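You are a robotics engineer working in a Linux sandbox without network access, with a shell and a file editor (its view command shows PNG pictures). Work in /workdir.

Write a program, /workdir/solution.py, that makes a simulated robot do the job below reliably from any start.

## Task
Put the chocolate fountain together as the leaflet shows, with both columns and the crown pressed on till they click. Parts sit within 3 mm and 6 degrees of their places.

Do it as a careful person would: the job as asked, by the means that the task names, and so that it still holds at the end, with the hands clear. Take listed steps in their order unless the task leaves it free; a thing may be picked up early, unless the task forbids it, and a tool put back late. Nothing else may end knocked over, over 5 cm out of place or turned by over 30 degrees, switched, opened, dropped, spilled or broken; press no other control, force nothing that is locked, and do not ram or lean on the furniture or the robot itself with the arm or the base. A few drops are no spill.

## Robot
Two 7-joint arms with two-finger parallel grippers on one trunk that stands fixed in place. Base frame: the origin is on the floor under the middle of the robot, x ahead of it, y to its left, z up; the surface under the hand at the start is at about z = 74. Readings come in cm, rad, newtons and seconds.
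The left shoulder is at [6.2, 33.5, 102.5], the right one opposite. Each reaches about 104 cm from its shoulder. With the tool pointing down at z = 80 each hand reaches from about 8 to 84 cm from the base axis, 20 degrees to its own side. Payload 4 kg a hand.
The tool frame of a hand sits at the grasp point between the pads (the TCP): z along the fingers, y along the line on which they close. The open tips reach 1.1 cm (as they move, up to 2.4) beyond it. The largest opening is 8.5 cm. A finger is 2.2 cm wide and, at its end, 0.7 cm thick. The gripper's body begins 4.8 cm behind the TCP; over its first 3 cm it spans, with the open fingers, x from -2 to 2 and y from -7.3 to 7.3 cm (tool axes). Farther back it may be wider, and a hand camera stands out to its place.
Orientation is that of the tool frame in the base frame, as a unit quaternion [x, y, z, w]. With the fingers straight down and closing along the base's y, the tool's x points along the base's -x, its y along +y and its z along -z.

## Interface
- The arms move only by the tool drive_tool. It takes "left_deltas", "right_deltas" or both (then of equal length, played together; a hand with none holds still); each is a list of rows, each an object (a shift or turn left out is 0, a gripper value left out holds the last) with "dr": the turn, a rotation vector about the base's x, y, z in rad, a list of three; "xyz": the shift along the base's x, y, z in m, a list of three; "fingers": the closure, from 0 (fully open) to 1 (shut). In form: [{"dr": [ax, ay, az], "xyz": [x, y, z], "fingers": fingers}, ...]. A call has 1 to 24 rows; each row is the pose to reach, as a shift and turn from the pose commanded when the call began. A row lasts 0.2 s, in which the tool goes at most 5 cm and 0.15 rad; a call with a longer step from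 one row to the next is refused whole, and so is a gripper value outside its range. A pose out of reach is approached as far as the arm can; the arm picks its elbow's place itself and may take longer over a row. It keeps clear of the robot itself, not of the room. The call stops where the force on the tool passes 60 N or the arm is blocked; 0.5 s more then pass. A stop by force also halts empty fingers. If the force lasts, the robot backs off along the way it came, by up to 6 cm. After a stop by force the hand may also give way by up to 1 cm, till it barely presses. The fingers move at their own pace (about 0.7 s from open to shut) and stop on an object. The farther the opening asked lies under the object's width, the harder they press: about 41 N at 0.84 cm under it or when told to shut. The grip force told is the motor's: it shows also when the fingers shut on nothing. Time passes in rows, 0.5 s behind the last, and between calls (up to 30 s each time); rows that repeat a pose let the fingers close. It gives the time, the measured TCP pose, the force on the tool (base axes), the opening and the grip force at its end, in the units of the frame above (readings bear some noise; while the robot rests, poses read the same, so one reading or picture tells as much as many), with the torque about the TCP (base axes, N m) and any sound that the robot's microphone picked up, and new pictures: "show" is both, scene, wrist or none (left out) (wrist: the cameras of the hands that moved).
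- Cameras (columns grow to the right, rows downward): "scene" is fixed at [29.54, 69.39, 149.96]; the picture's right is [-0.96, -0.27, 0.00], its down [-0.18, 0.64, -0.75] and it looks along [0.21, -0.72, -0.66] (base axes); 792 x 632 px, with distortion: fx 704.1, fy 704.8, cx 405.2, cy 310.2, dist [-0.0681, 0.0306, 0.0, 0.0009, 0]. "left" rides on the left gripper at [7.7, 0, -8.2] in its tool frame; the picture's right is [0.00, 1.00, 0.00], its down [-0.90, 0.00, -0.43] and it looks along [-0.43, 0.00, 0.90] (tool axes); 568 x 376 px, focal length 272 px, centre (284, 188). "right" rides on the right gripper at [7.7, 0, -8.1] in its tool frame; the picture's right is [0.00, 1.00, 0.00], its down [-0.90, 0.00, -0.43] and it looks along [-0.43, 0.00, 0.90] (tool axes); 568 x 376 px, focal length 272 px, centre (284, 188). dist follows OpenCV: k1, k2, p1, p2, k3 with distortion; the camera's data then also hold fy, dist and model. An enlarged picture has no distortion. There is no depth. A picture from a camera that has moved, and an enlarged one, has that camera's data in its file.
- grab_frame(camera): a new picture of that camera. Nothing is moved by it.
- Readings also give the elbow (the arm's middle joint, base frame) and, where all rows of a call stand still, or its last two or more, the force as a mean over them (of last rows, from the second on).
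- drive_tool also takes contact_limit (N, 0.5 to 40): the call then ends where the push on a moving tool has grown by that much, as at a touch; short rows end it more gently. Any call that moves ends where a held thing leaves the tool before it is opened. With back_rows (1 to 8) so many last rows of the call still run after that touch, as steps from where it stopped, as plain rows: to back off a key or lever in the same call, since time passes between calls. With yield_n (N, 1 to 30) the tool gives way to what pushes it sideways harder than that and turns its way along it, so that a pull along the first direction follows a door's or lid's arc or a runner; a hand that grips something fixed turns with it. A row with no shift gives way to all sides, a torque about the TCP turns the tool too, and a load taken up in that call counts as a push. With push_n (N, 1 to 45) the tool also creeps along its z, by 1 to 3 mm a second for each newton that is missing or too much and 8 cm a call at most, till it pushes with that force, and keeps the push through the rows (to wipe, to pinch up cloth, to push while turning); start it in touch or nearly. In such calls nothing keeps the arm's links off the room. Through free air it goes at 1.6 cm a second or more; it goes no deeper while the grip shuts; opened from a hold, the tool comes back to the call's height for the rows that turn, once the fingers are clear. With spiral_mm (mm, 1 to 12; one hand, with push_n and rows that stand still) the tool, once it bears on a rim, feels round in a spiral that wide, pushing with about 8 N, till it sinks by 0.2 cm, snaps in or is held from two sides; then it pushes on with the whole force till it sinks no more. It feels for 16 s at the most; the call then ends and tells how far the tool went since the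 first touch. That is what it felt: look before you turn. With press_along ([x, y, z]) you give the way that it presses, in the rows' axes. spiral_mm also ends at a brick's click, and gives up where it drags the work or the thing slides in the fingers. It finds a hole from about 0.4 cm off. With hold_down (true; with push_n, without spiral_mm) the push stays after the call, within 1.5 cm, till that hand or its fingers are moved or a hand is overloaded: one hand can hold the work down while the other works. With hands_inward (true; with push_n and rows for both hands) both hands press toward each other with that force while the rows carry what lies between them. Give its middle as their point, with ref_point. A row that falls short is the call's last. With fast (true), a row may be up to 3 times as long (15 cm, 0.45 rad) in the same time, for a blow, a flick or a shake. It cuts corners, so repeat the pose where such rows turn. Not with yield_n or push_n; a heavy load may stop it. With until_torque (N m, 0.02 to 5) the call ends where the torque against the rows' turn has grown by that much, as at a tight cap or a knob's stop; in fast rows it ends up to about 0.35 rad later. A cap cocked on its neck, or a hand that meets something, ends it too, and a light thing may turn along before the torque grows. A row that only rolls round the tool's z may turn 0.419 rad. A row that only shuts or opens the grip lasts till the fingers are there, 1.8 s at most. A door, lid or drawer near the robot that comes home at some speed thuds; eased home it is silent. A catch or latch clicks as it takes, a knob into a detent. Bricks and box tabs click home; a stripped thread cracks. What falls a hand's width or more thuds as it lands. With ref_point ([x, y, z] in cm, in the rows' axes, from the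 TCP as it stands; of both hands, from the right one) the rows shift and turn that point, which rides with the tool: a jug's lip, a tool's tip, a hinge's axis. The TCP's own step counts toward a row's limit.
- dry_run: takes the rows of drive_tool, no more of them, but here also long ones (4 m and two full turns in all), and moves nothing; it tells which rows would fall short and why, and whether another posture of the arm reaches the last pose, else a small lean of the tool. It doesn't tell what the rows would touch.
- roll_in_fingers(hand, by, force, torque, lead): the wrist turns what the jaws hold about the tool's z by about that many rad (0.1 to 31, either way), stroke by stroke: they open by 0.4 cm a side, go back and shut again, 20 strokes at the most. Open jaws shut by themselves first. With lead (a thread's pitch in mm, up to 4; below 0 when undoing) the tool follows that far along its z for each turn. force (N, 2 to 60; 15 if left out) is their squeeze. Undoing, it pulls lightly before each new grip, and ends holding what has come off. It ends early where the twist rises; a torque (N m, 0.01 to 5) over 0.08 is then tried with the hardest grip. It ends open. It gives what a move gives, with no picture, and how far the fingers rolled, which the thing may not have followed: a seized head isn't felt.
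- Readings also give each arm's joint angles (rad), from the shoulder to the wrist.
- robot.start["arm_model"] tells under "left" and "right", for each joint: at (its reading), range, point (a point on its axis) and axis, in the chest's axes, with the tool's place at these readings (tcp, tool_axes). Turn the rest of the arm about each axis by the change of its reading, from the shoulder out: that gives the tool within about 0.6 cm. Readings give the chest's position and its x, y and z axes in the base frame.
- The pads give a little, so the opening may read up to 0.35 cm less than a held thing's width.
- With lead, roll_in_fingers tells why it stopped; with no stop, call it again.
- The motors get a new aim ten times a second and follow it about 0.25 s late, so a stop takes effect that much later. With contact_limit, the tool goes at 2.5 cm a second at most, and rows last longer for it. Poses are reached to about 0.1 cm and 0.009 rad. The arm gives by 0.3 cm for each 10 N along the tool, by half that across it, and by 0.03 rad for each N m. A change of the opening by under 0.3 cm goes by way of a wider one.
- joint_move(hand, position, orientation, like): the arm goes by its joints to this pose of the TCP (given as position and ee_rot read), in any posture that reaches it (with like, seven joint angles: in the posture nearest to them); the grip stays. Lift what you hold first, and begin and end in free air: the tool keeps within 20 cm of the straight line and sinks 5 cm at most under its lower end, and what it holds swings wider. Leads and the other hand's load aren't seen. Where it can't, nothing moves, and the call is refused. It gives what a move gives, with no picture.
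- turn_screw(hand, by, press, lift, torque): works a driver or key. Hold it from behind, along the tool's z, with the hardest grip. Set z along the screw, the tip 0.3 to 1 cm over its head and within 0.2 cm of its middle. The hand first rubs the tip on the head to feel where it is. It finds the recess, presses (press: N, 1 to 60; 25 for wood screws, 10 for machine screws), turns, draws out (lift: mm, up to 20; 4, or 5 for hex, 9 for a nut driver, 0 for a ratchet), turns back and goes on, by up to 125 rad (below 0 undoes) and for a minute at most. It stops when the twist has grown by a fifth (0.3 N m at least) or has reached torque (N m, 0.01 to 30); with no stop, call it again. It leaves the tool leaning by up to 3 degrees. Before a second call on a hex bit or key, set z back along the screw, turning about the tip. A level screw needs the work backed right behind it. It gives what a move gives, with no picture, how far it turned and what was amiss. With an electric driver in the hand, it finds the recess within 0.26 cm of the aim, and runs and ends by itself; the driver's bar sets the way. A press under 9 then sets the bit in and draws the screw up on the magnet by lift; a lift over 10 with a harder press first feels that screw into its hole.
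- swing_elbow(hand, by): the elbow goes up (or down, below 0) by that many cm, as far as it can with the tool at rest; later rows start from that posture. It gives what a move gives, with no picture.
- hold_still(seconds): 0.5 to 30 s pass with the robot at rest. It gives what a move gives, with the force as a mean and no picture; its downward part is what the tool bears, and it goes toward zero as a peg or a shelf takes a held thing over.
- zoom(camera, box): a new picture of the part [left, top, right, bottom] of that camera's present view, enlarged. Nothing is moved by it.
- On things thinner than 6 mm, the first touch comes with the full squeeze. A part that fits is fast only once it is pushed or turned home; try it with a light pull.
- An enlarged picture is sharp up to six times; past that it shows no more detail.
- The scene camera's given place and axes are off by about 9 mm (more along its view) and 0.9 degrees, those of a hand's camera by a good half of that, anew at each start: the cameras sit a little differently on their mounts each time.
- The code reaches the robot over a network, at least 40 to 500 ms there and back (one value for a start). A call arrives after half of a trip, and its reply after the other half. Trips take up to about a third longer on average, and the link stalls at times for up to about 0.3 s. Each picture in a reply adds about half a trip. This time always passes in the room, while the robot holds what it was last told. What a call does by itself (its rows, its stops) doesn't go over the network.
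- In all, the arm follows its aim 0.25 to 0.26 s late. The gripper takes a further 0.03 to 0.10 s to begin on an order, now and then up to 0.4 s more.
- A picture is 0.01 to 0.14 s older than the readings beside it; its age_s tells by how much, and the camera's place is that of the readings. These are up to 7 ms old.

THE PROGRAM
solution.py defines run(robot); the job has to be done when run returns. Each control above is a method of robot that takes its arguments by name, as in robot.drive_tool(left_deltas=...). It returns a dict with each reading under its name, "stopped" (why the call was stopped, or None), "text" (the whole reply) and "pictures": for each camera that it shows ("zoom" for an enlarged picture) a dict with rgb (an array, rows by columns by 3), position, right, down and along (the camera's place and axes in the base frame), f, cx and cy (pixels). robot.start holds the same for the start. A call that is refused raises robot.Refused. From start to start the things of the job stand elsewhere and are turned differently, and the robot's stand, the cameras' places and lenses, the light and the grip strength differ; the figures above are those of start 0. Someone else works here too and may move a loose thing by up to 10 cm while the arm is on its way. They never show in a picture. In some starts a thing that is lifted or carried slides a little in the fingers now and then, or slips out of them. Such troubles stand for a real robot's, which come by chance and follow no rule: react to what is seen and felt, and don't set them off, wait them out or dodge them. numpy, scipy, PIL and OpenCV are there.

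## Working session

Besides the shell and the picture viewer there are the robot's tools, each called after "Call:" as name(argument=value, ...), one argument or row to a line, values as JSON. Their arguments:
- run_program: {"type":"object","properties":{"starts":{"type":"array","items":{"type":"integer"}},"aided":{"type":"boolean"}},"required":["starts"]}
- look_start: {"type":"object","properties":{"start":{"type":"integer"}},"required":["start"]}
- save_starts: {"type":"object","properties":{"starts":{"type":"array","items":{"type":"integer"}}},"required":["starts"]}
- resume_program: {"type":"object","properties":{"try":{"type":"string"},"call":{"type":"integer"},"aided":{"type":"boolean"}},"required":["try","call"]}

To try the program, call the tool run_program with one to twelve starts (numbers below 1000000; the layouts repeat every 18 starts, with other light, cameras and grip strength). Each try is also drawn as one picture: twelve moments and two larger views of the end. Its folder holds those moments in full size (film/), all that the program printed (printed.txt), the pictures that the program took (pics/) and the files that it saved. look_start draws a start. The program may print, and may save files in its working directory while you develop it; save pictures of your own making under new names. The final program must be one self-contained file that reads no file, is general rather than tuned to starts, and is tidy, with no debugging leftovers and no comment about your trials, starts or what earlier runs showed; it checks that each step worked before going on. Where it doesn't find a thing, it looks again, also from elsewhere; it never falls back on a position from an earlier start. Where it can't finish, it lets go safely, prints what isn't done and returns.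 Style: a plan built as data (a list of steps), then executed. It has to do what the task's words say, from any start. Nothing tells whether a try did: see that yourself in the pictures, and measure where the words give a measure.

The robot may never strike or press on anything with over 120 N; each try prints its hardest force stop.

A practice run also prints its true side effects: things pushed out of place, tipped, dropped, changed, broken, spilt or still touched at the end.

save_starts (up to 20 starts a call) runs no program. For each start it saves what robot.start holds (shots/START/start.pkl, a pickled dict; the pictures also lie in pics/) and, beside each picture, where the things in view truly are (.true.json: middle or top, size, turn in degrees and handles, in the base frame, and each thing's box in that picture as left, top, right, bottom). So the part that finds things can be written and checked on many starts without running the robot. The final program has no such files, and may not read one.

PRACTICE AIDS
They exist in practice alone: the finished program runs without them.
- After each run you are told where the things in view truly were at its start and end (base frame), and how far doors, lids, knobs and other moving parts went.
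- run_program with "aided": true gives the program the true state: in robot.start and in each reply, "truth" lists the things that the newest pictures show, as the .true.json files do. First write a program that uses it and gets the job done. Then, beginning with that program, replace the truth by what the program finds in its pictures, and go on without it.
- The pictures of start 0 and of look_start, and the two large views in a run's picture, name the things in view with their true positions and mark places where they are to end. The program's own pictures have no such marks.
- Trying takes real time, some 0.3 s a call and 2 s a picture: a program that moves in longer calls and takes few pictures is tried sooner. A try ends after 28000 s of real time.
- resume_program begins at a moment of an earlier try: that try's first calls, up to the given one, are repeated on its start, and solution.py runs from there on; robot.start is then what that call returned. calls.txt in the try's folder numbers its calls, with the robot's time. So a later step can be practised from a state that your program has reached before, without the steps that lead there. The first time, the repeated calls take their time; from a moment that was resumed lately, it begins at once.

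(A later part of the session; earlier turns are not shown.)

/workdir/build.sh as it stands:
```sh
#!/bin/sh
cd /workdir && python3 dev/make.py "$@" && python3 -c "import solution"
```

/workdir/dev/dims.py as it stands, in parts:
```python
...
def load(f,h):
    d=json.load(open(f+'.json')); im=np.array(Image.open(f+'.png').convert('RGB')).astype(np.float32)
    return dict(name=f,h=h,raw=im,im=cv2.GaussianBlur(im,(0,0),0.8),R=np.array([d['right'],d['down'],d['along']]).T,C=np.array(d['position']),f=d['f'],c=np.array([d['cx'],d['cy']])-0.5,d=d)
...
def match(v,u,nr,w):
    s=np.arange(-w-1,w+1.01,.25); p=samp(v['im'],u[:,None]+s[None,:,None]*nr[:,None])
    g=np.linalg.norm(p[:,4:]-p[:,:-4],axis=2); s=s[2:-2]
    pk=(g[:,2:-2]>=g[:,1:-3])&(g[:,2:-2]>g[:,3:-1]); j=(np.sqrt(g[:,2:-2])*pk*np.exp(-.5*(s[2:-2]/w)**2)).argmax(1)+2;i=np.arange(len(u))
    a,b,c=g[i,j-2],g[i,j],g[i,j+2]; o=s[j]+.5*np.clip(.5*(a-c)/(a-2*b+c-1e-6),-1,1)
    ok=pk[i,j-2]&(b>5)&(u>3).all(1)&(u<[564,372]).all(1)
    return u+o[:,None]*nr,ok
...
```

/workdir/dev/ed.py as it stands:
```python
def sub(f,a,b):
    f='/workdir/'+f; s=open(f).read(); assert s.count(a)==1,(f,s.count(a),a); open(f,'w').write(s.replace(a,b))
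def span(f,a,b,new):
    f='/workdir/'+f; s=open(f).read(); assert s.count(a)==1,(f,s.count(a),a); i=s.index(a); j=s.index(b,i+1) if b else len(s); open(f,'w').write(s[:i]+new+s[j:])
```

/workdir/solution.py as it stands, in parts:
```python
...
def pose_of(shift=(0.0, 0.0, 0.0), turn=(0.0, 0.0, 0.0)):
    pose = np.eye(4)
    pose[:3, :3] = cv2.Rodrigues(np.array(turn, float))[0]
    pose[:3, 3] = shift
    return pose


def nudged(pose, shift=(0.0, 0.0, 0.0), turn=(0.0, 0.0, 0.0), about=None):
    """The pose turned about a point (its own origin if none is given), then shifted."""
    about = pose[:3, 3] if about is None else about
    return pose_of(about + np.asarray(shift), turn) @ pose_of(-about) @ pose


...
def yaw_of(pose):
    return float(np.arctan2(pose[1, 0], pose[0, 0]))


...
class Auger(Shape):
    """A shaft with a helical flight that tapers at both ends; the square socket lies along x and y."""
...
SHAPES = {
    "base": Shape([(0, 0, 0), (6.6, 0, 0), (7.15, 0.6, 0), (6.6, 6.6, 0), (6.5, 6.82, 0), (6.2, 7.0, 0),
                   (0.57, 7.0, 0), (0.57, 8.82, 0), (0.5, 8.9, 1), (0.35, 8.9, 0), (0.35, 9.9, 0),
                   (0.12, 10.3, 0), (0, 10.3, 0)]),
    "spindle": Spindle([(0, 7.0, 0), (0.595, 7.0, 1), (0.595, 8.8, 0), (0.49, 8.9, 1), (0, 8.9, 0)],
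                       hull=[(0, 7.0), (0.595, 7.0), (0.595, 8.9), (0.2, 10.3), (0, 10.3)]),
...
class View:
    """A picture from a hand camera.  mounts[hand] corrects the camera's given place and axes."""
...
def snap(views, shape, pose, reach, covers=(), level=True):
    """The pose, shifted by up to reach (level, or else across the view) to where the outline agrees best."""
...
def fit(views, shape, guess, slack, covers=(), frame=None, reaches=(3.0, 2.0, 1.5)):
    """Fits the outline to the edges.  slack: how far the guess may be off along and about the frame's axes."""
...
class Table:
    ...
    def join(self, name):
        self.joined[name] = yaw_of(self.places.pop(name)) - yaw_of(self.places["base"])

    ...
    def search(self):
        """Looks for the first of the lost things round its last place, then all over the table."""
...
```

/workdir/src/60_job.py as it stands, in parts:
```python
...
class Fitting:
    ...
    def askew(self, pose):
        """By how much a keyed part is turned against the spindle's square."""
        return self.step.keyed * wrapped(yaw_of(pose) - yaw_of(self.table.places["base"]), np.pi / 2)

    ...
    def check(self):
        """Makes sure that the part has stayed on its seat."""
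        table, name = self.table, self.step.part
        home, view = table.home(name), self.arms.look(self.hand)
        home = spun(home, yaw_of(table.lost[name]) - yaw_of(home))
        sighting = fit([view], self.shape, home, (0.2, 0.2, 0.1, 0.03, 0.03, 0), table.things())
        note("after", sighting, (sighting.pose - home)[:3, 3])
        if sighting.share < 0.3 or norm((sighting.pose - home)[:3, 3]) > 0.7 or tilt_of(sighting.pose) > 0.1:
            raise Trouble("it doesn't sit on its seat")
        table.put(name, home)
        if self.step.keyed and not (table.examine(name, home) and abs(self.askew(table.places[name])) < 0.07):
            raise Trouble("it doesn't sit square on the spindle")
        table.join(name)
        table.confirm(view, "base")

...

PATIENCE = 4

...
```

Call:
run_program(
  starts=[5410,7229,9030,12631,18032,27033,36034,45035,54019,63021,72023,81025],
)

```text
start 5410: the program ran to its end; ended at 1225 s after 657 calls; force stops 0; side effects: none; picture: runs/038_start5410/film.png
truly, at the start (base frame, cm): fountain base middle [58.2, -1.7, 79.1], turned -177.0 degrees; fountain basin middle [60.7, 18.0, 76.0], turned -98.0 degrees; fountain auger middle [44.6, 3.6, 82.7], turned -95.0 degrees; large fountain tier middle [63.7, -21.5, 75.6], turned -93.0 degrees; middle fountain tier middle [45.0, -37.1, 76.0], turned -104.0 degrees; small fountain tier middle [45.9, -21.6, 75.2], turned -56.0 degrees; lower fountain column middle [41.4, 27.9, 78.7], turned 47.0 degrees; upper fountain column middle [53.3, 34.9, 77.9], turned 146.0 degrees; fountain crown middle [60.2, -40.0, 75.3], turned 78.0 degrees; peg stand middle [44.6, 3.6, 75.4], turned -95.0 degrees
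truly, at the end (base frame, cm): fountain base middle [58.2, -1.7, 79.1], turned -177.0 degrees; fountain basin middle [58.2, -1.9, 83.0], turned -123.0 degrees; fountain auger middle [58.2, -1.9, 90.2], turned -89.0 degrees; large fountain tier middle [58.3, -1.9, 86.8], turned -135.0 degrees; middle fountain tier middle [58.2, -1.9, 92.0], turned -150.0 degrees; small fountain tier middle [58.2, -1.9, 94.4], turned 26.0 degrees; lower fountain column middle [58.2, -1.9, 86.2], turned -29.0 degrees; upper fountain column middle [58.2, -1.9, 93.3], turned -51.0 degrees; fountain crown middle [58.2, -1.9, 97.3], turned 62.0 degrees; toadstool biscuit middle [53.7, 54.5, 77.9], turned -90.0 degrees; short fir biscuit middle [58.7, 54.5, 78.7], turned -90.0 degrees; pointed fir biscuit middle [63.7, 54.5, 79.5], turned -90.0 degrees; wafer roll middle [48.7, 54.5, 76.3], turned -90.0 degrees; toadstool lock pin middle [54.8, -77.1, 77.0], turned -90.0 degrees; short biscuit rack middle [56.2, 54.5, 75.0], turned -90.0 degrees; pin block middle [54.8, -77.1, 75.7], turned -90.0 degrees
upper column: it slipped out of the fingers
upper column: the hand met something on its way
A joint has popped open and has to be pressed again.
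small tier: it slipped out of the fingers
A joint has popped open and has to be pressed again.
The fountain is together.

start 7229: the program ran to its end; ended at 1128 s after 558 calls; force stops 0; side effects: none; picture: runs/038_start7229/film.png
truly, at the start (base frame, cm): fountain base middle [65.6, 14.4, 79.1], turned 95.0 degrees; fountain basin middle [68.9, 48.3, 76.0], turned 22.0 degrees; fountain auger middle [63.8, 29.2, 82.7], turned -105.0 degrees; large fountain tier middle [61.6, -10.1, 75.6], turned -93.0 degrees; middle fountain tier middle [51.6, -24.6, 76.0], turned -10.0 degrees; small fountain tier middle [48.9, -6.1, 75.2], turned 14.0 degrees; lower fountain column middle [46.7, 14.1, 78.7], turned 147.0 degrees; upper fountain column middle [43.6, 33.0, 77.9], turned -22.0 degrees; fountain crown middle [67.0, -29.2, 75.3], turned -112.0 degrees; peg stand middle [63.8, 29.2, 75.4], turned -105.0 degrees
truly, at the end (base frame, cm): fountain base middle [65.6, 14.4, 79.1], turned 95.0 degrees; fountain basin middle [65.4, 14.3, 83.0], turned 50.0 degrees; fountain auger middle [65.3, 14.4, 90.2], turned -87.0 degrees; large fountain tier middle [65.4, 14.3, 86.8], turned -78.0 degrees; middle fountain tier middle [65.4, 14.3, 92.0], turned 63.0 degrees; small fountain tier middle [65.4, 14.3, 94.4], turned 2.0 degrees; lower fountain column middle [65.4, 14.3, 86.2], turned 111.0 degrees; upper fountain column middle [65.4, 14.3, 93.3], turned -99.0 degrees; fountain crown middle [65.4, 14.3, 97.3], turned -71.0 degrees; toadstool lock pin middle [59.8, -62.1, 77.0], turned -90.0 degrees; toadstool biscuit middle [58.7, 69.5, 77.9], turned -90.0 degrees; wafer roll middle [53.7, 69.5, 76.3], turned -90.0 degrees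; short fir biscuit middle [63.7, 69.5, 78.7], turned -90.0 degrees; pin block middle [59.8, -62.1, 75.7], turned -90.0 degrees; pointed fir biscuit middle [68.7, 69.5, 79.5], turned -90.0 degrees; short biscuit rack middle [61.2, 69.5, 75.0], turned -90.0 degrees
auger: it doesn't sit square on the spindle
middle tier: the middle tier isn't where it was
crown: it slipped out of the fingers
A joint has popped open and has to be pressed again.
The fountain is together.

start 9030: the program ran to its end; ended at 995 s after 492 calls; force stops 0; side effects: none; picture: runs/038_start9030/film.png
truly, at the start (base frame, cm): fountain base middle [66.8, -3.4, 79.1], turned -88.0 degrees; fountain basin middle [73.2, 25.7, 76.0], turned -55.0 degrees; fountain auger middle [53.3, 15.1, 82.7], turned -99.0 degrees; large fountain tier middle [73.7, -22.0, 75.6], turned -90.0 degrees; middle fountain tier middle [52.7, -31.8, 76.0], turned -170.0 degrees; small fountain tier middle [59.0, -18.6, 75.2], turned 144.0 degrees; lower fountain column middle [52.4, 32.2, 78.7], turned 17.0 degrees; upper fountain column middle [53.6, 0.7, 77.9], turned -101.0 degrees; fountain crown middle [62.0, -42.7, 75.3], turned 164.0 degrees; peg stand middle [53.3, 15.1, 75.4], turned -99.0 degrees
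truly, at the end (base frame, cm): fountain base middle [66.8, -3.4, 79.1], turned -88.0 degrees; fountain basin middle [67.0, -3.4, 83.0], turned -88.0 degrees; fountain auger middle [67.1, -3.4, 90.2], turned -89.0 degrees; large fountain tier middle [67.0, -3.3, 86.8], turned -118.0 degrees; middle fountain tier middle [67.0, -3.4, 92.0], turned 162.0 degrees; small fountain tier middle [67.0, -3.3, 94.4], turned 98.0 degrees; lower fountain column middle [67.0, -3.4, 86.2], turned -50.0 degrees; upper fountain column middle [67.0, -3.4, 93.3], turned -86.0 degrees; fountain crown middle [67.0, -3.4, 97.3], turned 151.0 degrees; toadstool biscuit middle [63.7, 54.5, 77.9], turned -90.0 degrees; wafer roll middle [58.7, 54.5, 76.3], turned -90.0 degrees; short fir biscuit middle [68.7, 54.5, 78.7], turned -90.0 degrees; toadstool lock pin middle [64.8, -77.1, 77.0], turned -90.0 degrees; pointed fir biscuit middle [73.7, 54.5, 79.5], turned -90.0 degrees; short biscuit rack middle [66.2, 54.5, 75.0], turned -90.0 degrees
A joint has popped open and has to be pressed again.
middle tier: the middle tier isn't where it was
A joint has popped open and has to be pressed again.
The fountain is together.

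start 12631: the program ran to its end; ended at 942 s after 524 calls; force stops 0; side effects: none; picture: runs/038_start12631/film.png
truly, at the start (base frame, cm): fountain base middle [40.6, -2.3, 79.1], turned 89.0 degrees; fountain basin middle [52.0, 17.3, 76.0], turned 1.0 degrees; fountain auger middle [33.1, 15.3, 82.7], turned -75.0 degrees; large fountain tier middle [55.0, -19.5, 75.6], turned -86.0 degrees; middle fountain tier middle [34.5, -35.1, 76.0], turned 100.0 degrees; small fountain tier middle [39.2, -20.4, 75.2], turned 28.0 degrees; lower fountain column middle [33.7, 26.3, 78.7], turned 164.0 degrees; upper fountain column middle [44.2, 32.2, 77.9], turned -46.0 degrees; fountain crown middle [71.3, -33.0, 75.3], turned 114.0 degrees; peg stand middle [33.1, 15.3, 75.4], turned -75.0 degrees; fountain leaflet middle [73.6, -3.0, 87.3], turned -90.0 degrees
truly, at the end (base frame, cm): fountain base middle [40.6, -2.3, 79.1], turned 89.0 degrees; fountain basin middle [40.4, -2.3, 83.0], turned -50.0 degrees; fountain auger middle [40.3, -2.3, 90.2], turned -89.0 degrees; large fountain tier middle [40.4, -2.3, 86.8], turned -148.0 degrees; middle fountain tier middle [40.3, -2.3, 92.0], turned 26.0 degrees; small fountain tier middle [40.3, -2.3, 94.4], turned 12.0 degrees; lower fountain column middle [40.4, -2.3, 86.2], turned 66.0 degrees; upper fountain column middle [40.4, -2.3, 93.3], turned -142.0 degrees; fountain crown middle [40.4, -2.3, 97.3], turned 106.0 degrees; pointed fir biscuit middle [53.7, 54.5, 79.5], turned -90.0 degrees; short fir biscuit middle [48.7, 54.5, 78.7], turned -90.0 degrees; toadstool biscuit middle [43.7, 54.5, 77.9], turned -90.0 degrees; short biscuit rack middle [46.2, 54.5, 75.0],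 turned -90.0 degrees; wafer roll middle [38.7, 54.5, 76.3], turned -90.0 degrees; toadstool lock pin middle [44.8, -77.1, 77.0], turned -90.0 degrees; gingerbread roof panel middle [53.7, 69.8, 75.1], turned -90.0 degrees
A joint has popped open and has to be pressed again.
A joint has popped open and has to be pressed again.
The fountain is together.

start 18032: the program ran to its end; ended at 921 s after 500 calls; force stops 0; side effects: none; picture: runs/038_start18032/film.png
truly, at the start (base frame, cm): fountain base middle [61.4, 1.2, 79.1], turned -141.0 degrees; fountain basin middle [58.9, 27.9, 76.0], turned -18.0 degrees; fountain auger middle [44.4, 9.9, 82.7], turned -73.0 degrees; large fountain tier middle [61.3, -26.5, 75.6], turned 134.0 degrees; middle fountain tier middle [44.8, -35.4, 76.0], turned -79.0 degrees; small fountain tier middle [44.2, -6.6, 75.2], turned 112.0 degrees; lower fountain column middle [41.4, 41.2, 78.7], turned 56.0 degrees; upper fountain column middle [42.2, 30.7, 77.9], turned -60.0 degrees; fountain crown middle [59.1, -42.7, 75.3], turned -159.0 degrees; peg stand middle [44.4, 9.9, 75.4], turned -73.0 degrees; fountain leaflet middle [83.6, -3.0, 87.3], turned -90.0 degrees
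truly, at the end (base frame, cm): fountain base middle [61.4, 1.2, 79.1], turned -141.0 degrees; fountain basin middle [61.5, 1.0, 83.0], turned -69.0 degrees; fountain auger middle [61.6, 1.0, 90.2], turned -50.0 degrees; large fountain tier middle [61.6, 1.0, 86.8], turned -179.0 degrees; middle fountain tier middle [61.6, 1.0, 92.0], turned -136.0 degrees; small fountain tier middle [61.5, 1.0, 94.4], turned 82.0 degrees; lower fountain column middle [61.5, 1.0, 86.2], turned 107.0 degrees; upper fountain column middle [61.5, 1.0, 93.3], turned -152.0 degrees; fountain crown middle [61.5, 1.0, 97.3], turned -171.0 degrees; toadstool biscuit middle [53.7, 54.5, 77.9], turned -90.0 degrees; short fir biscuit middle [58.7, 54.5, 78.7], turned -90.0 degrees; pointed fir biscuit middle [63.7, 54.5, 79.5], turned -90.0 degrees; wafer roll middle [48.7, 54.5, 76.3], turned -90.0 degrees; toadstool lock pin middle [54.8, -77.1, 77.0], turned -90.0 degrees; short biscuit rack middle [56.2, 54.5, 75.0], turned -90.0 degrees; gingerbread roof panel middle [47.7, 69.8, 75.1], turned -90.0 degrees
small tier: it slipped out of the fingers
A joint has popped open and has to be pressed again.
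The fountain is together.

start 27033: the program ran to its end; ended at 1203 s after 621 calls; force stops 0; side effects: none; picture: runs/038_start27033/film.png
truly, at the start (base frame, cm): fountain base middle [56.8, 3.8, 79.1], turned -62.0 degrees; fountain basin middle [56.1, 31.4, 76.0], turned -169.0 degrees; fountain auger middle [38.5, 12.1, 82.7], turned -107.0 degrees; large fountain tier middle [52.8, -17.1, 75.6], turned 155.0 degrees; middle fountain tier middle [46.0, -40.9, 76.0], turned 85.0 degrees; small fountain tier middle [35.7, -16.1, 75.2], turned -71.0 degrees; lower fountain column middle [40.1, -2.6, 78.7], turned -113.0 degrees; upper fountain column middle [38.8, 39.4, 77.9], turned -32.0 degrees; fountain crown middle [71.2, -36.7, 75.3], turned 167.0 degrees; peg stand middle [38.5, 12.1, 75.4], turned -107.0 degrees; fountain leaflet middle [78.6, -3.0, 87.3], turned -90.0 degrees
truly, at the end (base frame, cm): fountain base middle [56.8, 3.8, 79.1], turned -62.0 degrees; fountain basin middle [57.1, 3.9, 83.0], turned 134.0 degrees; fountain auger middle [57.1, 3.9, 90.2], turned -64.0 degrees; large fountain tier middle [57.1, 3.9, 86.8], turned -154.0 degrees; middle fountain tier middle [57.0, 3.9, 92.0], turned 45.0 degrees; small fountain tier middle [57.0, 4.0, 94.4], turned -70.0 degrees; lower fountain column middle [57.1, 3.9, 86.2], turned -113.0 degrees; upper fountain column middle [57.0, 3.9, 93.3], turned 26.0 degrees; fountain crown middle [57.0, 3.9, 97.3], turned 164.0 degrees; short fir biscuit middle [53.7, 54.5, 78.7], turned -90.0 degrees; pointed fir biscuit middle [58.7, 54.5, 79.5], turned -90.0 degrees; toadstool biscuit middle [48.7, 54.5, 77.9], turned -90.0 degrees; wafer roll middle [43.7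, 54.5, 76.3], turned -90.0 degrees; short biscuit rack middle [51.2, 54.5, 75.0], turned -90.0 degrees; toadstool lock pin middle [49.8, -77.1, 77.0], turned -90.0 degrees; gingerbread roof panel middle [42.7, 69.8, 75.1], turned -90.0 degrees
A joint has popped open and has to be pressed again.
A joint has popped open and has to be pressed again.
A joint has popped open and has to be pressed again.
The fountain is together.

start 36034: the program ran to its end; ended at 905 s after 456 calls; force stops 0; side effects: none; picture: runs/038_start36034/film.png
truly, at the start (base frame, cm): fountain base middle [66.2, 13.5, 79.1], turned 155.0 degrees; fountain basin middle [66.4, 35.9, 76.0], turned -86.0 degrees; fountain auger middle [48.6, 23.1, 82.7], turned -93.0 degrees; large fountain tier middle [67.4, -7.5, 75.6], turned 84.0 degrees; middle fountain tier middle [50.6, -20.5, 76.0], turned 47.0 degrees; small fountain tier middle [54.2, -2.8, 75.2], turned -68.0 degrees; lower fountain column middle [45.1, 14.2, 78.7], turned 108.0 degrees; upper fountain column middle [46.1, 35.5, 77.9], turned 45.0 degrees; fountain crown middle [74.8, -25.0, 75.3], turned -12.0 degrees; peg stand middle [48.6, 23.1, 75.4], turned -93.0 degrees
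truly, at the end (base frame, cm): fountain base middle [66.2, 13.5, 79.1], turned 155.0 degrees; fountain basin middle [66.2, 13.3, 83.0], turned -38.0 degrees; fountain auger middle [66.1, 13.3, 90.2], turned -117.0 degrees; large fountain tier middle [66.2, 13.3, 86.8], turned 97.0 degrees; middle fountain tier middle [66.2, 13.4, 92.0], turned 122.0 degrees; small fountain tier middle [66.2, 13.3, 94.4], turned -77.0 degrees; lower fountain column middle [66.2, 13.3, 86.2], turned 79.0 degrees; upper fountain column middle [66.2, 13.3, 93.3], turned 93.0 degrees; fountain crown middle [66.2, 13.3, 97.3], turned 45.0 degrees; toadstool lock pin middle [59.8, -62.1, 77.0], turned -90.0 degrees; pin block middle [59.8, -62.1, 75.7], turned -90.0 degrees
A joint has popped open and has to be pressed again.
The fountain is together.

start 45035: the program ran to its end; ended at 970 s after 470 calls; force stops 0; side effects: none; picture: runs/038_start45035/film.png
truly, at the start (base frame, cm): fountain base middle [65.9, -7.8, 79.1], turned -59.0 degrees; fountain basin middle [68.3, 13.9, 76.0], turned -89.0 degrees; fountain auger middle [50.7, 6.5, 82.7], turned -90.0 degrees; large fountain tier middle [66.0, -26.5, 75.6], turned -98.0 degrees; middle fountain tier middle [51.0, -41.2, 76.0], turned -109.0 degrees; small fountain tier middle [47.7, -17.6, 75.2], turned 37.0 degrees; lower fountain column middle [54.9, 18.8, 78.7], turned 21.0 degrees; upper fountain column middle [43.3, -6.5, 77.9], turned 165.0 degrees; fountain crown middle [77.3, -44.5, 75.3], turned -168.0 degrees; peg stand middle [50.7, 6.5, 75.4], turned -90.0 degrees
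truly, at the end (base frame, cm): fountain base middle [65.9, -7.8, 79.1], turned -59.0 degrees; fountain basin middle [66.1, -7.7, 83.0], turned -52.0 degrees; fountain auger middle [66.1, -7.7, 90.2], turned -146.0 degrees; large fountain tier middle [66.1, -7.6, 86.8], turned -133.0 degrees; middle fountain tier middle [66.1, -7.6, 92.0], turned -156.0 degrees; small fountain tier middle [66.1, -7.6, 94.4], turned 118.0 degrees; lower fountain column middle [66.1, -7.7, 86.2], turned 37.0 degrees; upper fountain column middle [66.1, -7.7, 93.3], turned 140.0 degrees; fountain crown middle [66.1, -7.7, 97.3], turned -172.0 degrees; toadstool lock pin middle [59.8, -82.1, 77.0], turned -90.0 degrees
lower column: it slipped out of the fingers
small tier: it isn't between the fingers
small tier: the small tier isn't where it was
The fountain is together.

start 54019: the program ran to its end; ended at 787 s after 388 calls; force stops 0; side effects: none; picture: runs/038_start54019/film.png
truly, at the start (base frame, cm): fountain base middle [66.9, -2.2, 79.1], turned 163.0 degrees; fountain basin middle [66.8, 20.0, 76.0], turned -98.0 degrees; fountain auger middle [49.1, 8.8, 82.7], turned -76.0 degrees; large fountain tier middle [68.7, -25.3, 75.6], turned -110.0 degrees; middle fountain tier middle [50.2, -29.6, 76.0], turned 154.0 degrees; small fountain tier middle [48.5, -16.1, 75.2], turned 60.0 degrees; lower fountain column middle [47.1, 20.9, 78.7], turned 3.0 degrees; upper fountain column middle [57.7, 33.8, 77.9], turned 1.0 degrees; fountain crown middle [69.5, -40.9, 75.3], turned 97.0 degrees; peg stand middle [49.1, 8.8, 75.4], turned -76.0 degrees
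truly, at the end (base frame, cm): fountain basin middle [66.8, -2.5, 83.0], turned -122.0 degrees; fountain auger middle [66.8, -2.5, 90.2], turned -107.0 degrees; large fountain tier middle [66.8, -2.5, 86.8], turned -82.0 degrees; middle fountain tier middle [66.9, -2.5, 92.0], turned -127.0 degrees; small fountain tier middle [66.9, -2.5, 94.4], turned 123.0 degrees; lower fountain column middle [66.8, -2.5, 86.2], turned -55.0 degrees; upper fountain column middle [66.8, -2.5, 93.3], turned 23.0 degrees; fountain crown middle [66.8, -2.5, 97.3], turned 152.0 degrees; toadstool biscuit middle [58.7, 54.5, 77.9], turned -90.0 degrees; short fir biscuit middle [63.7, 54.5, 78.7], turned -90.0 degrees; wafer roll middle [53.7, 54.5, 76.3], turned -90.0 degrees; pointed fir biscuit middle [68.7, 54.5, 79.5], turned -90.0 degrees; toadstool lock pin middle [59.8, -77.1, 77.0], turned -90.0 degrees; short biscuit rack middle [61.2, 54.5, 75.0], turned -90.0 degrees; pin block middle [59.8, -77.1, 75.7], turned -90.0 degrees
The fountain is together.

start 63021: the program ran to its end; ended at 1008 s after 474 calls; force stops 0; side effects: none; picture: runs/038_start63021/film.png
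truly, at the start (base frame, cm): fountain base middle [61.4, 4.6, 79.1], turned -75.0 degrees; fountain basin middle [66.8, 28.7, 76.0], turned -175.0 degrees; fountain auger middle [50.8, 21.7, 82.7], turned -89.0 degrees; large fountain tier middle [67.1, -17.1, 75.6], turned -91.0 degrees; middle fountain tier middle [60.4, -32.7, 76.0], turned 178.0 degrees; small fountain tier middle [50.3, -19.2, 75.2], turned 146.0 degrees; lower fountain column middle [47.6, 44.7, 78.7], turned 166.0 degrees; upper fountain column middle [45.8, -1.7, 77.9], turned 5.0 degrees; fountain crown middle [73.3, -30.1, 75.3], turned -38.0 degrees; peg stand middle [50.8, 21.7, 75.4], turned -89.0 degrees
truly, at the end (base frame, cm): fountain base middle [61.4, 4.6, 79.1], turned -75.0 degrees; fountain basin middle [61.7, 4.6, 83.0], turned -138.0 degrees; fountain auger middle [61.6, 4.6, 90.2], turned -81.0 degrees; large fountain tier middle [61.7, 4.6, 86.8], turned -55.0 degrees; middle fountain tier middle [61.6, 4.5, 92.0], turned -113.0 degrees; small fountain tier middle [61.7, 4.5, 94.4], turned -150.0 degrees; lower fountain column middle [61.7, 4.6, 86.2], turned -159.0 degrees; upper fountain column middle [61.7, 4.6, 93.3], turned 0.0 degrees; fountain crown middle [61.7, 4.6, 97.3], turned 10.0 degrees; toadstool biscuit middle [58.7, 64.5, 77.9], turned -90.0 degrees; toadstool lock pin middle [59.8, -67.1, 77.0], turned -90.0 degrees; wafer roll middle [53.7, 64.5, 76.3], turned -90.0 degrees; short fir biscuit middle [63.7, 64.5, 78.7], turned -90.0 degrees; pointed fir biscuit middle [68.7, 64.5, 79.5], turned -90.0 degrees; pin block middle [59.8, -67.1, 75.7], turned -90.0 degrees; short biscuit rack middle [61.2, 64.5, 75.0], turned -90.0 degrees
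upper column: the upper column isn't where it was
A joint has popped open and has to be pressed again.
The fountain is together.

start 72023: the program ran to its end; ended at 1007 s after 487 calls; force stops 0; side effects: none; picture: runs/038_start72023/film.png
truly, at the start (base frame, cm): fountain base middle [65.7, -1.3, 79.1], turned 107.0 degrees; fountain basin middle [81.5, 28.1, 76.0], turned -93.0 degrees; fountain auger middle [65.1, 26.4, 82.7], turned -80.0 degrees; large fountain tier middle [84.9, -14.4, 75.6], turned -95.0 degrees; middle fountain tier middle [67.3, -19.1, 76.0], turned -87.0 degrees; small fountain tier middle [84.5, 3.8, 75.2], turned -129.0 degrees; lower fountain column middle [59.5, 35.3, 78.7], turned 94.0 degrees; upper fountain column middle [74.5, 47.5, 77.9], turned 55.0 degrees; fountain crown middle [70.6, -34.0, 75.3], turned 62.0 degrees; peg stand middle [65.1, 26.4, 75.4], turned -80.0 degrees
truly, at the end (base frame, cm): fountain base middle [65.7, -1.3, 79.1], turned 107.0 degrees; fountain basin middle [65.5, -1.4, 83.0], turned -84.0 degrees; fountain auger middle [65.5, -1.3, 90.2], turned -75.0 degrees; large fountain tier middle [65.6, -1.4, 86.8], turned -90.0 degrees; middle fountain tier middle [65.5, -1.4, 92.0], turned -111.0 degrees; small fountain tier middle [65.5, -1.3, 94.4], turned -84.0 degrees; lower fountain column middle [65.5, -1.4, 86.2], turned 110.0 degrees; upper fountain column middle [65.5, -1.4, 93.3], turned 50.0 degrees; fountain crown middle [65.5, -1.4, 97.3], turned 56.0 degrees
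basin: the basin isn't where it was
A joint has popped open and has to be pressed again.
The fountain is together.

start 81025: the program ran to its end; ended at 870 s after 474 calls; force stops 0; side effects: none; picture: runs/038_start81025/film.png
truly, at the start (base frame, cm): fountain base middle [47.7, -1.9, 79.1], turned -87.0 degrees; fountain basin middle [52.1, 22.3, 76.0], turned -93.0 degrees; fountain auger middle [31.3, 13.1, 82.7], turned -91.0 degrees; large fountain tier middle [51.9, -22.7, 75.6], turned 87.0 degrees; middle fountain tier middle [35.0, -29.6, 76.0], turned -135.0 degrees; small fountain tier middle [27.6, 2.2, 75.2], turned -138.0 degrees; lower fountain column middle [38.4, 42.4, 78.7], turned 45.0 degrees; upper fountain column middle [34.8, 25.8, 77.9], turned 5.0 degrees; fountain crown middle [66.2, -32.7, 75.3], turned -14.0 degrees; peg stand middle [31.3, 13.1, 75.4], turned -91.0 degrees; fountain leaflet middle [73.1, 2.5, 87.3], turned -90.0 degrees
truly, at the end (base frame, cm): fountain base middle [47.7, -1.9, 79.1], turned -87.0 degrees; fountain basin middle [47.9, -1.9, 83.0], turned -151.0 degrees; fountain auger middle [47.8, -1.8, 90.2], turned -177.0 degrees; large fountain tier middle [48.0, -1.9, 86.8], turned 24.0 degrees; middle fountain tier middle [47.9, -1.9, 92.0], turned -21.0 degrees; small fountain tier middle [47.9, -1.9, 94.4], turned -86.0 degrees; lower fountain column middle [47.9, -1.9, 86.2], turned -63.0 degrees; upper fountain column middle [47.9, -1.9, 93.3], turned -93.0 degrees; fountain crown middle [47.9, -1.9, 97.3], turned 39.0 degrees; pointed fir biscuit middle [53.7, 54.5, 79.5], turned -90.0 degrees; short fir biscuit middle [48.7, 54.5, 78.7], turned -90.0 degrees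; toadstool biscuit middle [43.7, 54.5, 77.9], turned -90.0 degrees; short biscuit rack middle [46.2, 54.5, 75.0], turned -90.0 degrees; wafer roll middle [38.7, 54.5, 76.3], turned -90.0 degrees; toadstool lock pin middle [44.8, -77.1, 77.0], turned -90.0 degrees; gingerbread roof panel middle [53.7, 69.8, 75.1], turned -90.0 degrees
A joint has popped open and has to be pressed again.
The fountain is together.
```

```bash
cd /workdir && cp solution.py final_v2.py && cat > dev/t20.py <<'E'
import pickle,glob,re,sys,os
for d in sorted(sum([glob.glob(f'/workdir/runs/{r}_*') for r in sys.argv[1:]],[])):
    log=open(d+'/log.txt').read().splitlines()
    stage={};cur='s'
    for l in log:
        m=re.match(r'> run (\w+)',l)
        if m: cur=m.group(1)[:3]
        m=re.match(r'\s*> (thread|let_go|check)',l)
        if m: cur=cur[:3]+'.'+m.group(1)[0]
        if l.startswith('#') and cur.endswith('.c'): cur=cur[:3]+'.p'
        m=re.search(r'(grab|zoom) v(\d+)',l)
        if m: stage[int(m.group(2))]=cur
    base=None;last=None;out=[]
    for n in sorted(stage):
        t=pickle.load(open(f'{d}/v{n}.pkl','rb'))[-1]
        if not t: continue
        things=t['things'] if isinstance(t,dict) and 'things' in t else t
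        T={x['name']:x for x in things}
        if 'fountain base' in T: base=T['fountain base']
        a=T.get('fountain auger')
        if a and base and abs(a['centre'][0]-base['centre'][0])<1 and abs(a['centre'][1]-base['centre'][1])<1 and a['centre'][2]<94.5:
            v=round((a['yaw']-base['yaw']+45)%90-45)
            if v!=last: out.append(f'{stage[n]}:{v}')
            last=v
    print(os.path.basename(d)[4:],' '.join(out))
E
python3 dev/t20.py 031 033 034
```

```text
start36 aug.t:-1
start37 aug.t:1 aug.c:0
start38 aug.t:-4 aug.c:-2
start39 aug.t:0 aug.c:-3
start40 aug.t:1
start41 aug.t:0
start42 aug.t:-1 aug.t:0 aug.c:2
start43 aug.t:0
start44 aug.t:1
start45 aug.t:-2
start46 aug.t:0 aug.c:-2
start47 aug.t:-1 aug.c:1
start36 aug.t:-1
start41 aug.t:0 aug.c:1
start48 aug.t:0 aug.c:-1
start49 aug.t:0 aug.c:1 low.c:0
start50 aug.t:-4 aug.t:0
start51 aug.t:0 aug.c:-1
start52 aug.t:1 aug.c:0
start53 aug.t:1 aug.c:5 aug.t:6 aug.t:-1
start54 aug.t:1
start55 aug.t:0
start56 aug.t:-1
start57 aug.t:-1 aug.c:-4
start58 aug.t:-1
start59 aug.t:0 aug.c:2
start60 aug.t:-1 aug.c:0
start61 aug.t:0
start62 aug.t:0
start63 aug.t:-2 aug.c:-4
```

```bash
cd /workdir && cat > dev/t21.py <<'E'
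import pickle,glob,re,sys,os
w=lambda a:round((a+45)%90-45,1)
for d in sorted(sum([glob.glob(f'/workdir/runs/{r}_*') for r in sys.argv[1:]],[])):
    n=0;T={};out=[];done=False
    for l in open(d+'/log.txt'):
        m=re.search(r'(grab|zoom) v(\d+)',l)
        if m and os.path.exists(f'{d}/v{m.group(2)}.pkl'):
            t=pickle.load(open(f'{d}/v{m.group(2)}.pkl','rb'))[-1]
            T.update({x['name']:x for x in (t['things'] if isinstance(t,dict) else t)})
        m=re.match(r'\s*spindle <.*y(-?[\d.]+)t.*=([\d.]+)',l)
        if m: out.append(f"sp {w(float(m.group(1))-T['fountain base']['yaw'])}({m.group(2)})")
        m=re.match(r'\s*examine < \[.* ([\d.]+) *\]y(-?[\d.]+)t([\d.]+) ([\d.]+)',l)
        if m: out.append(f"{'on' if float(m.group(1))>81 else 'peg'} {w(float(m.group(2))-T['fountain auger']['yaw'])}({m.group(4)[:4]})")
        m=re.match(r'\s*above end (\S+)',l)
        if m and 'peg' in ' '.join(out): out.append('end '+m.group(1))
        if l.startswith('> run lower'): break
    print(os.path.basename(d)[9:],' '.join(out))
E
python3 dev/t21.py 031 033 034; awk '/^> run auger/{p=1} p&&/> thread/{q=1} q{print} /^> run lower/{exit}' runs/033_start53/log.txt | cut -c1-170 | head -34
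```

```text
36 sp 0.1(0.75) sp 0.5(0.76) peg 1.1(0.88) end 0.224 on 0.2(0.87)
37 sp -0.3(0.77) sp 0.2(0.71) peg -0.3(0.88) end 0.137 on -0.3(0.87)
38 sp -0.4(0.77) sp -3.0(0.78) peg 0.7(0.89) end -0.018 on 0.3(0.88)
39 sp -0.5(0.77) sp -0.3(0.78) sp 0.9(0.70) peg 0.0(0.88) end 0.083 on 0.4(0.84)
40 sp 0.6(0.77) sp 0.7(0.64) peg -0.5(0.88) end 0.041 on 1.5(0.89)
41 sp 0.7(0.80) sp 0.7(0.73) peg 0.3(0.88) end -0.005 on 1.0(0.90)
42 sp 1.7(0.77) sp -0.1(0.79) peg 1.3(0.90) end 0.082 on 0.5(0.89)
43 sp 0.3(0.78) sp 0.3(0.76) peg 0.5(0.89) end -0.074 on 0.3(0.87)
44 sp 0.3(0.78) sp 0.3(0.72) peg -0.5(0.90) end 0.057 on 0.6(0.83)
45 sp -0.5(0.80) sp -0.5(0.75) peg 0.7(0.89) end 0.153 on 0.7(0.87)
46 sp -0.3(0.80) sp -0.3(0.75) peg -0.6(0.87) end -0.074 on -0.7(0.91)
47 sp 0.1(0.76) sp -0.8(0.77) peg 0.7(0.88) end 0.043 on 0.0(0.86)
36 sp 0.1(0.79) sp 0.0(0.74) peg 0.5(0.88) end 0.013 on 0.4(0.89)
41 sp 0.6(0.82) sp 0.7(0.74) peg 1.0(0.91) end -0.049 on 0.7(0.89)
48 sp 1.1(0.73) peg 6.4(0.91) sp 2.0(0.73) end 0.041 sp 1.2(0.58) peg 1.4(0.90) end -0.004 on 1.4(0.88)
49 sp 0.0(0.74) sp 0.5(0.62) peg 0.4(0.89) end -0.084 on 1.5(0.87)
50 sp 0.0(0.78) sp -0.1(0.81) peg 0.6(0.86) end 0.072 on -0.6(0.84) on -0.3(0.82) end -0.036 on -0.1(0.83)
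51 sp -0.5(0.76) sp -0.3(0.75) peg -0.1(0.92) end -0.039 on 1.6(0.87)
52 sp -0.4(0.79) sp 0.7(0.78) peg 0.5(0.90) end 0.013 on -0.3(0.86)
53 sp -1.0(0.81) sp -0.2(0.75) peg -0.4(0.89) end 0.065 on 0.3(0.86) on 1.0(0.86) end -0.114 on 1.8(0.86)
54 sp 0.3(0.78) sp 0.3(0.69) peg 0.0(0.88) end -0.036 on 0.5(0.88)
55 sp 0.1(0.75) sp 0.0(0.75) peg 0.4(0.87) end -0.053 on -0.6(0.87)
56 sp -0.6(0.81) sp -0.6(0.76) peg 0.3(0.86) end -0.028 on 0.5(0.84)
57 sp -0.3(0.77) sp -0.6(0.71) peg -0.4(0.92) end 0.087 on 0.9(0.85)
58 sp 0.1(0.76) sp 0.1(0.75) peg 0.8(0.88) end 0.072 on 0.7(0.89)
59 sp 1.7(0.82) sp 0.2(0.83) peg 1.2(0.89) end 0.036 on 0.7(0.91)
60 sp 0.2(0.71) sp -0.1(0.69) peg 0.7(0.89) end 0.112 on 0.7(0.87)
61 sp 0.2(0.76) sp 0.6(0.68) peg 0.9(0.91) end -0.043 on 1.8(0.84)
62 sp 0.2(0.75) sp 0.7(0.72) peg 0.6(0.89) end 0.006 on 0.3(0.90)
63 sp -0.7(0.83) peg 4.9(0.97) sp -0.7(0.81) end 0.006 sp -0.5(0.77) sp -0.5(0.79) sp -0.5(0.80) sp -0.5(0.80) peg 1.0(0.90) end -0.000 on 0.6(0.86)
  > thread
    > line_up 0
      #118 grab v38
      #119 zoom v39
      in hand <[66.04 -7.62 85.8 ]y-148.7t0.1 513/621=0.82> moved [-0.    0.05  0.02] [ 0.08  0.17 -0.05]
      #120 zoom v40
      post <[66.02 -7.64 73.98]y30.8t0.0 24/36=0.55>
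    #121 drive r [-0.02 -0.02 -1.23] {contact_limit:4} -> [65.66 -7.69 99.97]y-5.8t165.3 F [ 0.5  0.4 -0.8] w 0.890 g 34
    #122 drive r [ 0.   0.  -1.6] {contact_limit:5} -> [65.65 -7.76 98.43]y-5.8t165.2 F [-0.8 -0.4  0.4] w 0.890 g 34
    above end 0.065 True
  > let_go
    #123 drive r []  -> [65.65 -7.74 98.49]y-5.9t165.2 F [0.7 0.8 0.9] w 2.760 g 0
    #124 drive r [-1.79  0.16  6.77]  -> [ 63.89  -7.59 105.32]y-5.8t165.2 F [0.7 1.  0.4] w 2.760 g 0 q [ 0.72  0.66  0.52  0.99 -0.21  1.32 -0.4 ]
  > check
    #125 grab v41
    after <[66.04 -7.59 82.85]y-148.7t0.2 92/128=0.68> [ 0.02  0.05 -0.02]
    > examine auger [66.02 -7.64 82.88]y-148.7t0.0
      #126 drive r [-4.4  -9.46  0.  ]  -> [ 59.48 -17.07 105.19]y51.0t141.5 F [-0.3  0.1  0.2] w 2.760 g 0 q [-0.    0.42  0.07  1.52 -0.76  1.1   1.34]
      #127 drive r [ 0.43 -2.56  2.47]  -> [ 59.89 -19.59 107.72]y62.6t134.6 F [ 0.5 -0.1  0.2] w 2.760 g 0
      #128 drive r []  -> [ 59.89 -19.56 107.65]y62.6t134.5 F [-0.1  0.1  0.5] w 8.500 g 0
      #129 grab v42
      #130 zoom v43
      #131 drive r [ 1.89 10.61  4.23]  -> [ 61.78  -8.98 112.01]y17.1t159.8 F [-0.2 -0.4  0.5] w 8.500 g 0 q [ 0.62  0.46  0.35  1.09 -0.15  1.25 -0.01]
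      #132 grab v44
      #133 zoom v45
      #134 drive r [-10.21   5.81  -5.65]  -> [ 51.61  -3.14 106.28]y-16.8t128.5 F [-0.3 -0.8 -0.5] w 8.500 g 0 q [ 1.65  0.5   0.92  1.73  0.61  0.78 -1.54]
      #135 grab v46
      #136 zoom v47
      examine < [66.06 -7.63 82.92]y-143.7t0.1 0.869
    < examine True
  ! check Trouble("it doesn't sit square on the spindle")
! run Trouble("it doesn't sit square on the spindle")
> run auger
  > approach
```

```bash
cd /workdir && cat dev/common.py | head -30 && cat > dev/t22.py <<'E'
import sys,glob,re,pickle,os
sys.path[:0]=['/workdir','/workdir/dev']
import numpy as np
from common import *
import solution as S
w=lambda a:(a+45)%90-45
cases=[]
for d in sorted(glob.glob('/workdir/runs/03[134]_*')):
    vs=[]
    for l in open(d+'/log.txt'):
        m=re.search(r'zoom v(\d+)',l)
        if m: vs.append(int(m.group(1)))
        m=re.match(r'\s*examine < \[(.*)\]y(-?[\d.]+)t([\d.]+)',l)
        if m and float(m.group(1).split()[2])>82.5 and float(m.group(3))<2:
            cases.append((d,vs[-3:],np.array(m.group(1).split(),float),float(m.group(2)))); break
from PIL import Image
def view(d,n):
    p,hand,tool,op,mounts,t=pickle.load(open(f'{d}/v{n}.pkl','rb')); p['rgb']=np.array(Image.open(f'{d}/v{n}.png'))
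    return S.View(p,hand,tool,op,mounts),t
res={s:[] for s in (2.46,2.455,2.45)}
for d,ns,p,y in cases:
    V,T=zip(*[view(d,n) for n in ns]); t=T[-1]; t=t['things'] if isinstance(t,dict) else t
    ty=[x['yaw'] for x in t if x['name']=='fountain auger']
    if not ty: continue
    pose=S.pose_of(p,np.radians(y)*S.UP); sh=S.SHAPES['auger']; cov=[(S.SHAPES['basin'],S.nudged(pose,-1.9*S.UP))]
    for s in res:
        S.Auger.START=s
        ys=[np.degrees(S.yaw_of(S.fit([c],sh,S.snap([c],sh,pose,0.15,cov,level=False),S.FREE_SLACK,cov,reaches=(6,4,3,2,1.5)).pose)) for c in V]
        res[s].append(np.median([w(v-ty[0]) for v in ys]))
for s,v in res.items(): print(s,len(v),np.mean(v).round(2),np.std(v).round(2),np.min(v).round(1),np.max(v).round(1))
E
python3 dev/t22.py
```

```text
import json, glob, os, sys, pickle
from PIL import Image
for _f in sorted(glob.glob('/workdir/src/*.py')): exec(compile(open(_f).read(),_f,'exec'))
np.set_printoptions(suppress=True,precision=3,linewidth=170)
def loadview(f,h,mounts):
    d=json.load(open(f+'.json')); d['rgb']=np.array(Image.open(f+'.png').convert('RGB'))
    G=np.eye(4);G[:3]=np.column_stack([d[k] for k in ("right","down","along","position")])
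    M=np.eye(4);M[:3]=np.column_stack([[0,1,0],[-.9028,0,-.43],[-.43,0,.9028],[7.69,0,-8.12 if h=='left' else -8.2]])
    v=View(d,h,G@inverse(M),d.get('width',8.5),mounts); v.name=f; v.rgb=d['rgb']; v.meta=d
    return v
def draw(v,items,k=1,mask=False):
    im=v.rgb.copy() if hasattr(v,'rgb') else v.image.astype(np.uint8)
    if k!=1: im=cv2.resize(im,None,fx=k,fy=k,interpolation=cv2.INTER_CUBIC)
    if mask:
        cs,_=cv2.findContours(cv2.resize(v.clear_area(),None,fx=k,fy=k).astype(np.uint8),cv2.RETR_LIST,cv2.CHAIN_APPROX_SIMPLE); cv2.drawContours(im,cs,-1,(0,255,255),1)
    for it in items:
        for q in Outline(v,*it).pixels: cv2.circle(im,tuple(int(c) for c in ((q+.5)*k-.5)*16),10,(0,0,255) if it[0] in (SHAPES['base'],SHAPES['spindle']) else (255,0,0),-1,cv2.LINE_AA,4)
    return im
def sheet(ims,cols,out='/workdir/v/a.png'):
    ims=list(ims)
    while len(ims)%cols: ims.append(ims[0]*0)
    Image.fromarray(np.vstack([np.hstack(ims[i:i+cols]) for i in range(0,len(ims),cols)])).save(out)
TN={'base':'fountain base','stand':'peg stand','basin':'fountain basin','auger':'fountain auger','lower column':'lower fountain column','upper column':'upper fountain column','large tier':'large fountain tier','middle tier':'middle fountain tier','small tier':'small fountain tier','crown':'fountain crown'}
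def mvec(m): return np.r_[m[:3,3],Rotation.from_matrix(m[:3,:3]).as_rotvec()*100]

def runview(run,n,mounts=None):
    f=f'/workdir/runs/{run}/v{n}'
    meta,hand,tool,opening,m,truth=pickle.load(open(f+'.pkl','rb')); meta['rgb']=np.array(Image.open(f+'.png').convert('RGB'))
    v=View(meta,hand,tool,opening,m if mounts is None else mounts); v.rgb=meta['rgb']; v.n=n
    v.truth={k:t for k,nm in TN.items() for t in (truth or []) if t['name']==nm}
2.46 30 0.42 0.57 -0.6 1.7
2.455 30 0.32 0.6 -0.8 1.7
2.45 30 0.23 0.64 -1.0 1.9
```

```bash
cd /workdir && python3 - <<'E'
import sys; sys.path.insert(0,'/workdir/dev')
from ed import *
sub('src/60_job.py','abs(self.askew(table.places[name])) < 0.07)','abs(self.askew(table.places[name])) < 0.05)')
sub('src/60_job.py','PATIENCE = 4','PATIENCE = 6')
E
cat dev/drop.py; ./build.sh dev dev/drop.py
```

```text
# ---- dev only: lets parts go on the way, to exercise the recovery
_DROPS = {'auger', 'lower column', 'upper column', 'crown'}
_D = {'armed': False, 'dice': None}
_carry, _cross = Fitting.carry, Table.cross
def _carry2(self):
    if _D['dice'] is None: _D['dice'] = np.random.default_rng(int(self.table.level * 1e5))
    _D['armed'] = self.step.part in _DROPS and self.step.part; _DROPS.discard(self.step.part)
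    return _carry(self)
def _cross2(self, hand, way, pace):
    if not _D['armed']: return _cross(self, hand, way, pace)
    part, _D['armed'] = _D['armed'], False; d = _D['dice']; a = self.arms
    path = [a.tool(hand)]
    for w in way:
        n = int(norm((w - path[-1])[:3, 3]) / 1.5) + 1; l = path[-1]; path += [between(l, w, (i + 1) / n) for i in range(n)]
    k = d.integers(3, len(path))
    a.follow(hand, path[1:k + 1], 2.0)
    a.move(hand, nudged(a.tool(hand), UP, turn=ring(0.6 if part == 'crown' else 0.25, 0.0, d.uniform(0, 7))))
    note('DROP', part, a.tool(hand))
    a.set_opening(hand, a.opening(hand) + 1.5); a.call('hold_still', seconds=2)
    raise Trouble('dev drop')
Fitting.carry, Table.cross = _carry2, _cross2
_search = Table.search
def _search2(self):
    name = next(n for n in SHAPES if n in self.lost)
    try: return _search(self)
    except Trouble as t:
        if 'nowhere' in str(t): globals()['PATIENCE'] = 1
        raise
    finally:
        note('TRUE', name, *[(x['centre'], x['tilt'], x['yaw']) for x in _L.get('truth', []) if all(w in x['name'] for w in name.split()) and 'fountain' in x['name']], 'FOUND', *([SHAPES[name].middle(self.places[name]), self.places[name]] if name in self.places else []))
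Table.search = _search2
```

Call:
run_program(
  starts=[65,63021],
  aided=true,
)

```text
start 65: the program ran to its end; ended at 977 s after 429 calls; force stops 0; side effects: none; picture: runs/039_start65/film.png
truly, at the start (base frame, cm): fountain base middle [65.6, 14.4, 79.1], turned 95.0 degrees; fountain basin middle [68.9, 48.3, 76.0], turned 22.0 degrees; fountain auger middle [63.8, 29.3, 82.7], turned -105.0 degrees; large fountain tier middle [61.6, -10.1, 75.6], turned -93.0 degrees; middle fountain tier middle [51.6, -24.6, 76.0], turned -10.0 degrees; small fountain tier middle [48.9, -6.0, 75.2], turned 14.0 degrees; lower fountain column middle [46.7, 14.2, 78.7], turned 148.0 degrees; upper fountain column middle [43.5, 33.1, 77.9], turned -22.0 degrees; fountain crown middle [67.1, -29.1, 75.3], turned -112.0 degrees; peg stand middle [63.8, 29.3, 75.4], turned -105.0 degrees
truly, at the end (base frame, cm): fountain base middle [65.6, 14.4, 79.1], turned 95.0 degrees; fountain basin middle [65.3, 14.4, 83.0], turned 49.0 degrees; fountain auger middle [66.3, 15.3, 90.2], turned 4.0 degrees; large fountain tier middle [61.6, -10.1, 75.6], turned -93.0 degrees; middle fountain tier middle [51.6, -24.6, 76.0], turned -10.0 degrees; small fountain tier middle [48.9, -6.0, 75.2], turned 14.0 degrees; lower fountain column middle [59.8, 13.2, 85.3], turned 101.0 degrees; upper fountain column middle [43.5, 33.1, 77.9], turned -22.0 degrees; fountain crown middle [67.1, -29.1, 75.3], turned -112.0 degrees; toadstool lock pin middle [59.8, -62.1, 77.0], turned -90.0 degrees; toadstool biscuit middle [58.7, 69.5, 77.9], turned -90.0 degrees; short fir biscuit middle [63.7, 69.5, 78.7], turned -90.0 degrees; wafer roll middle [53.7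, 69.5, 76.3], turned -90.0 degrees; pin block middle [59.8, -62.1, 75.7], turned -90.0 degrees; pointed fir biscuit middle [68.7, 69.5, 79.5], turned -90.0 degrees; short biscuit rack middle [61.2, 69.5, 75.0], turned -90.0 degrees
auger: dev drop
lower column: dev drop
lower column: it doesn't slide down to its seat
auger: the auger is nowhere to be seen
Not done: auger, lower column, large tier, upper column, middle tier, small tier, crown.

start 63021: the program ran to its end; ended at 1553 s after 693 calls; force stops 0; side effects: none; picture: runs/039_start63021/film.png
truly, at the start (base frame, cm): fountain base middle [61.4, 4.6, 79.1], turned -75.0 degrees; fountain basin middle [66.8, 28.7, 76.0], turned -175.0 degrees; fountain auger middle [50.8, 21.7, 82.7], turned -89.0 degrees; large fountain tier middle [67.1, -17.1, 75.6], turned -91.0 degrees; middle fountain tier middle [60.4, -32.7, 76.0], turned 178.0 degrees; small fountain tier middle [50.3, -19.2, 75.2], turned 146.0 degrees; lower fountain column middle [47.6, 44.7, 78.7], turned 166.0 degrees; upper fountain column middle [45.8, -1.7, 77.9], turned 5.0 degrees; fountain crown middle [73.3, -30.1, 75.3], turned -38.0 degrees; peg stand middle [50.8, 21.7, 75.4], turned -89.0 degrees
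truly, at the end (base frame, cm): fountain base middle [61.4, 4.6, 79.1], turned -75.0 degrees; fountain basin middle [61.7, 4.7, 83.0], turned -139.0 degrees; fountain auger middle [64.9, -0.2, 84.5], turned -30.0 degrees; large fountain tier middle [61.6, 4.8, 86.8], turned -54.0 degrees; middle fountain tier middle [61.7, 4.6, 92.0], turned -110.0 degrees; small fountain tier middle [61.7, 4.6, 94.4], turned -142.0 degrees; lower fountain column middle [61.7, 4.7, 86.2], turned 155.0 degrees; upper fountain column middle [61.7, 4.7, 93.3], turned -117.0 degrees; fountain crown middle [61.7, 4.7, 97.3], turned 79.0 degrees; toadstool biscuit middle [58.7, 64.5, 77.9], turned -90.0 degrees; toadstool lock pin middle [59.8, -67.1, 77.0], turned -90.0 degrees; wafer roll middle [53.7, 64.5, 76.3], turned -90.0 degrees; short fir biscuit middle [63.7, 64.5, 78.7], turned -90.0 degrees; pointed fir biscuit middle [68.7, 64.5, 79.5], turned -90.0 degrees; pin block middle [59.8, -67.1, 75.7], turned -90.0 degrees; short biscuit rack middle [61.2, 64.5, 75.0], turned -90.0 degrees
auger: dev drop
lower column: dev drop
upper column: dev drop
A joint has popped open and has to be pressed again.
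crown: dev drop
The fountain is together.
```

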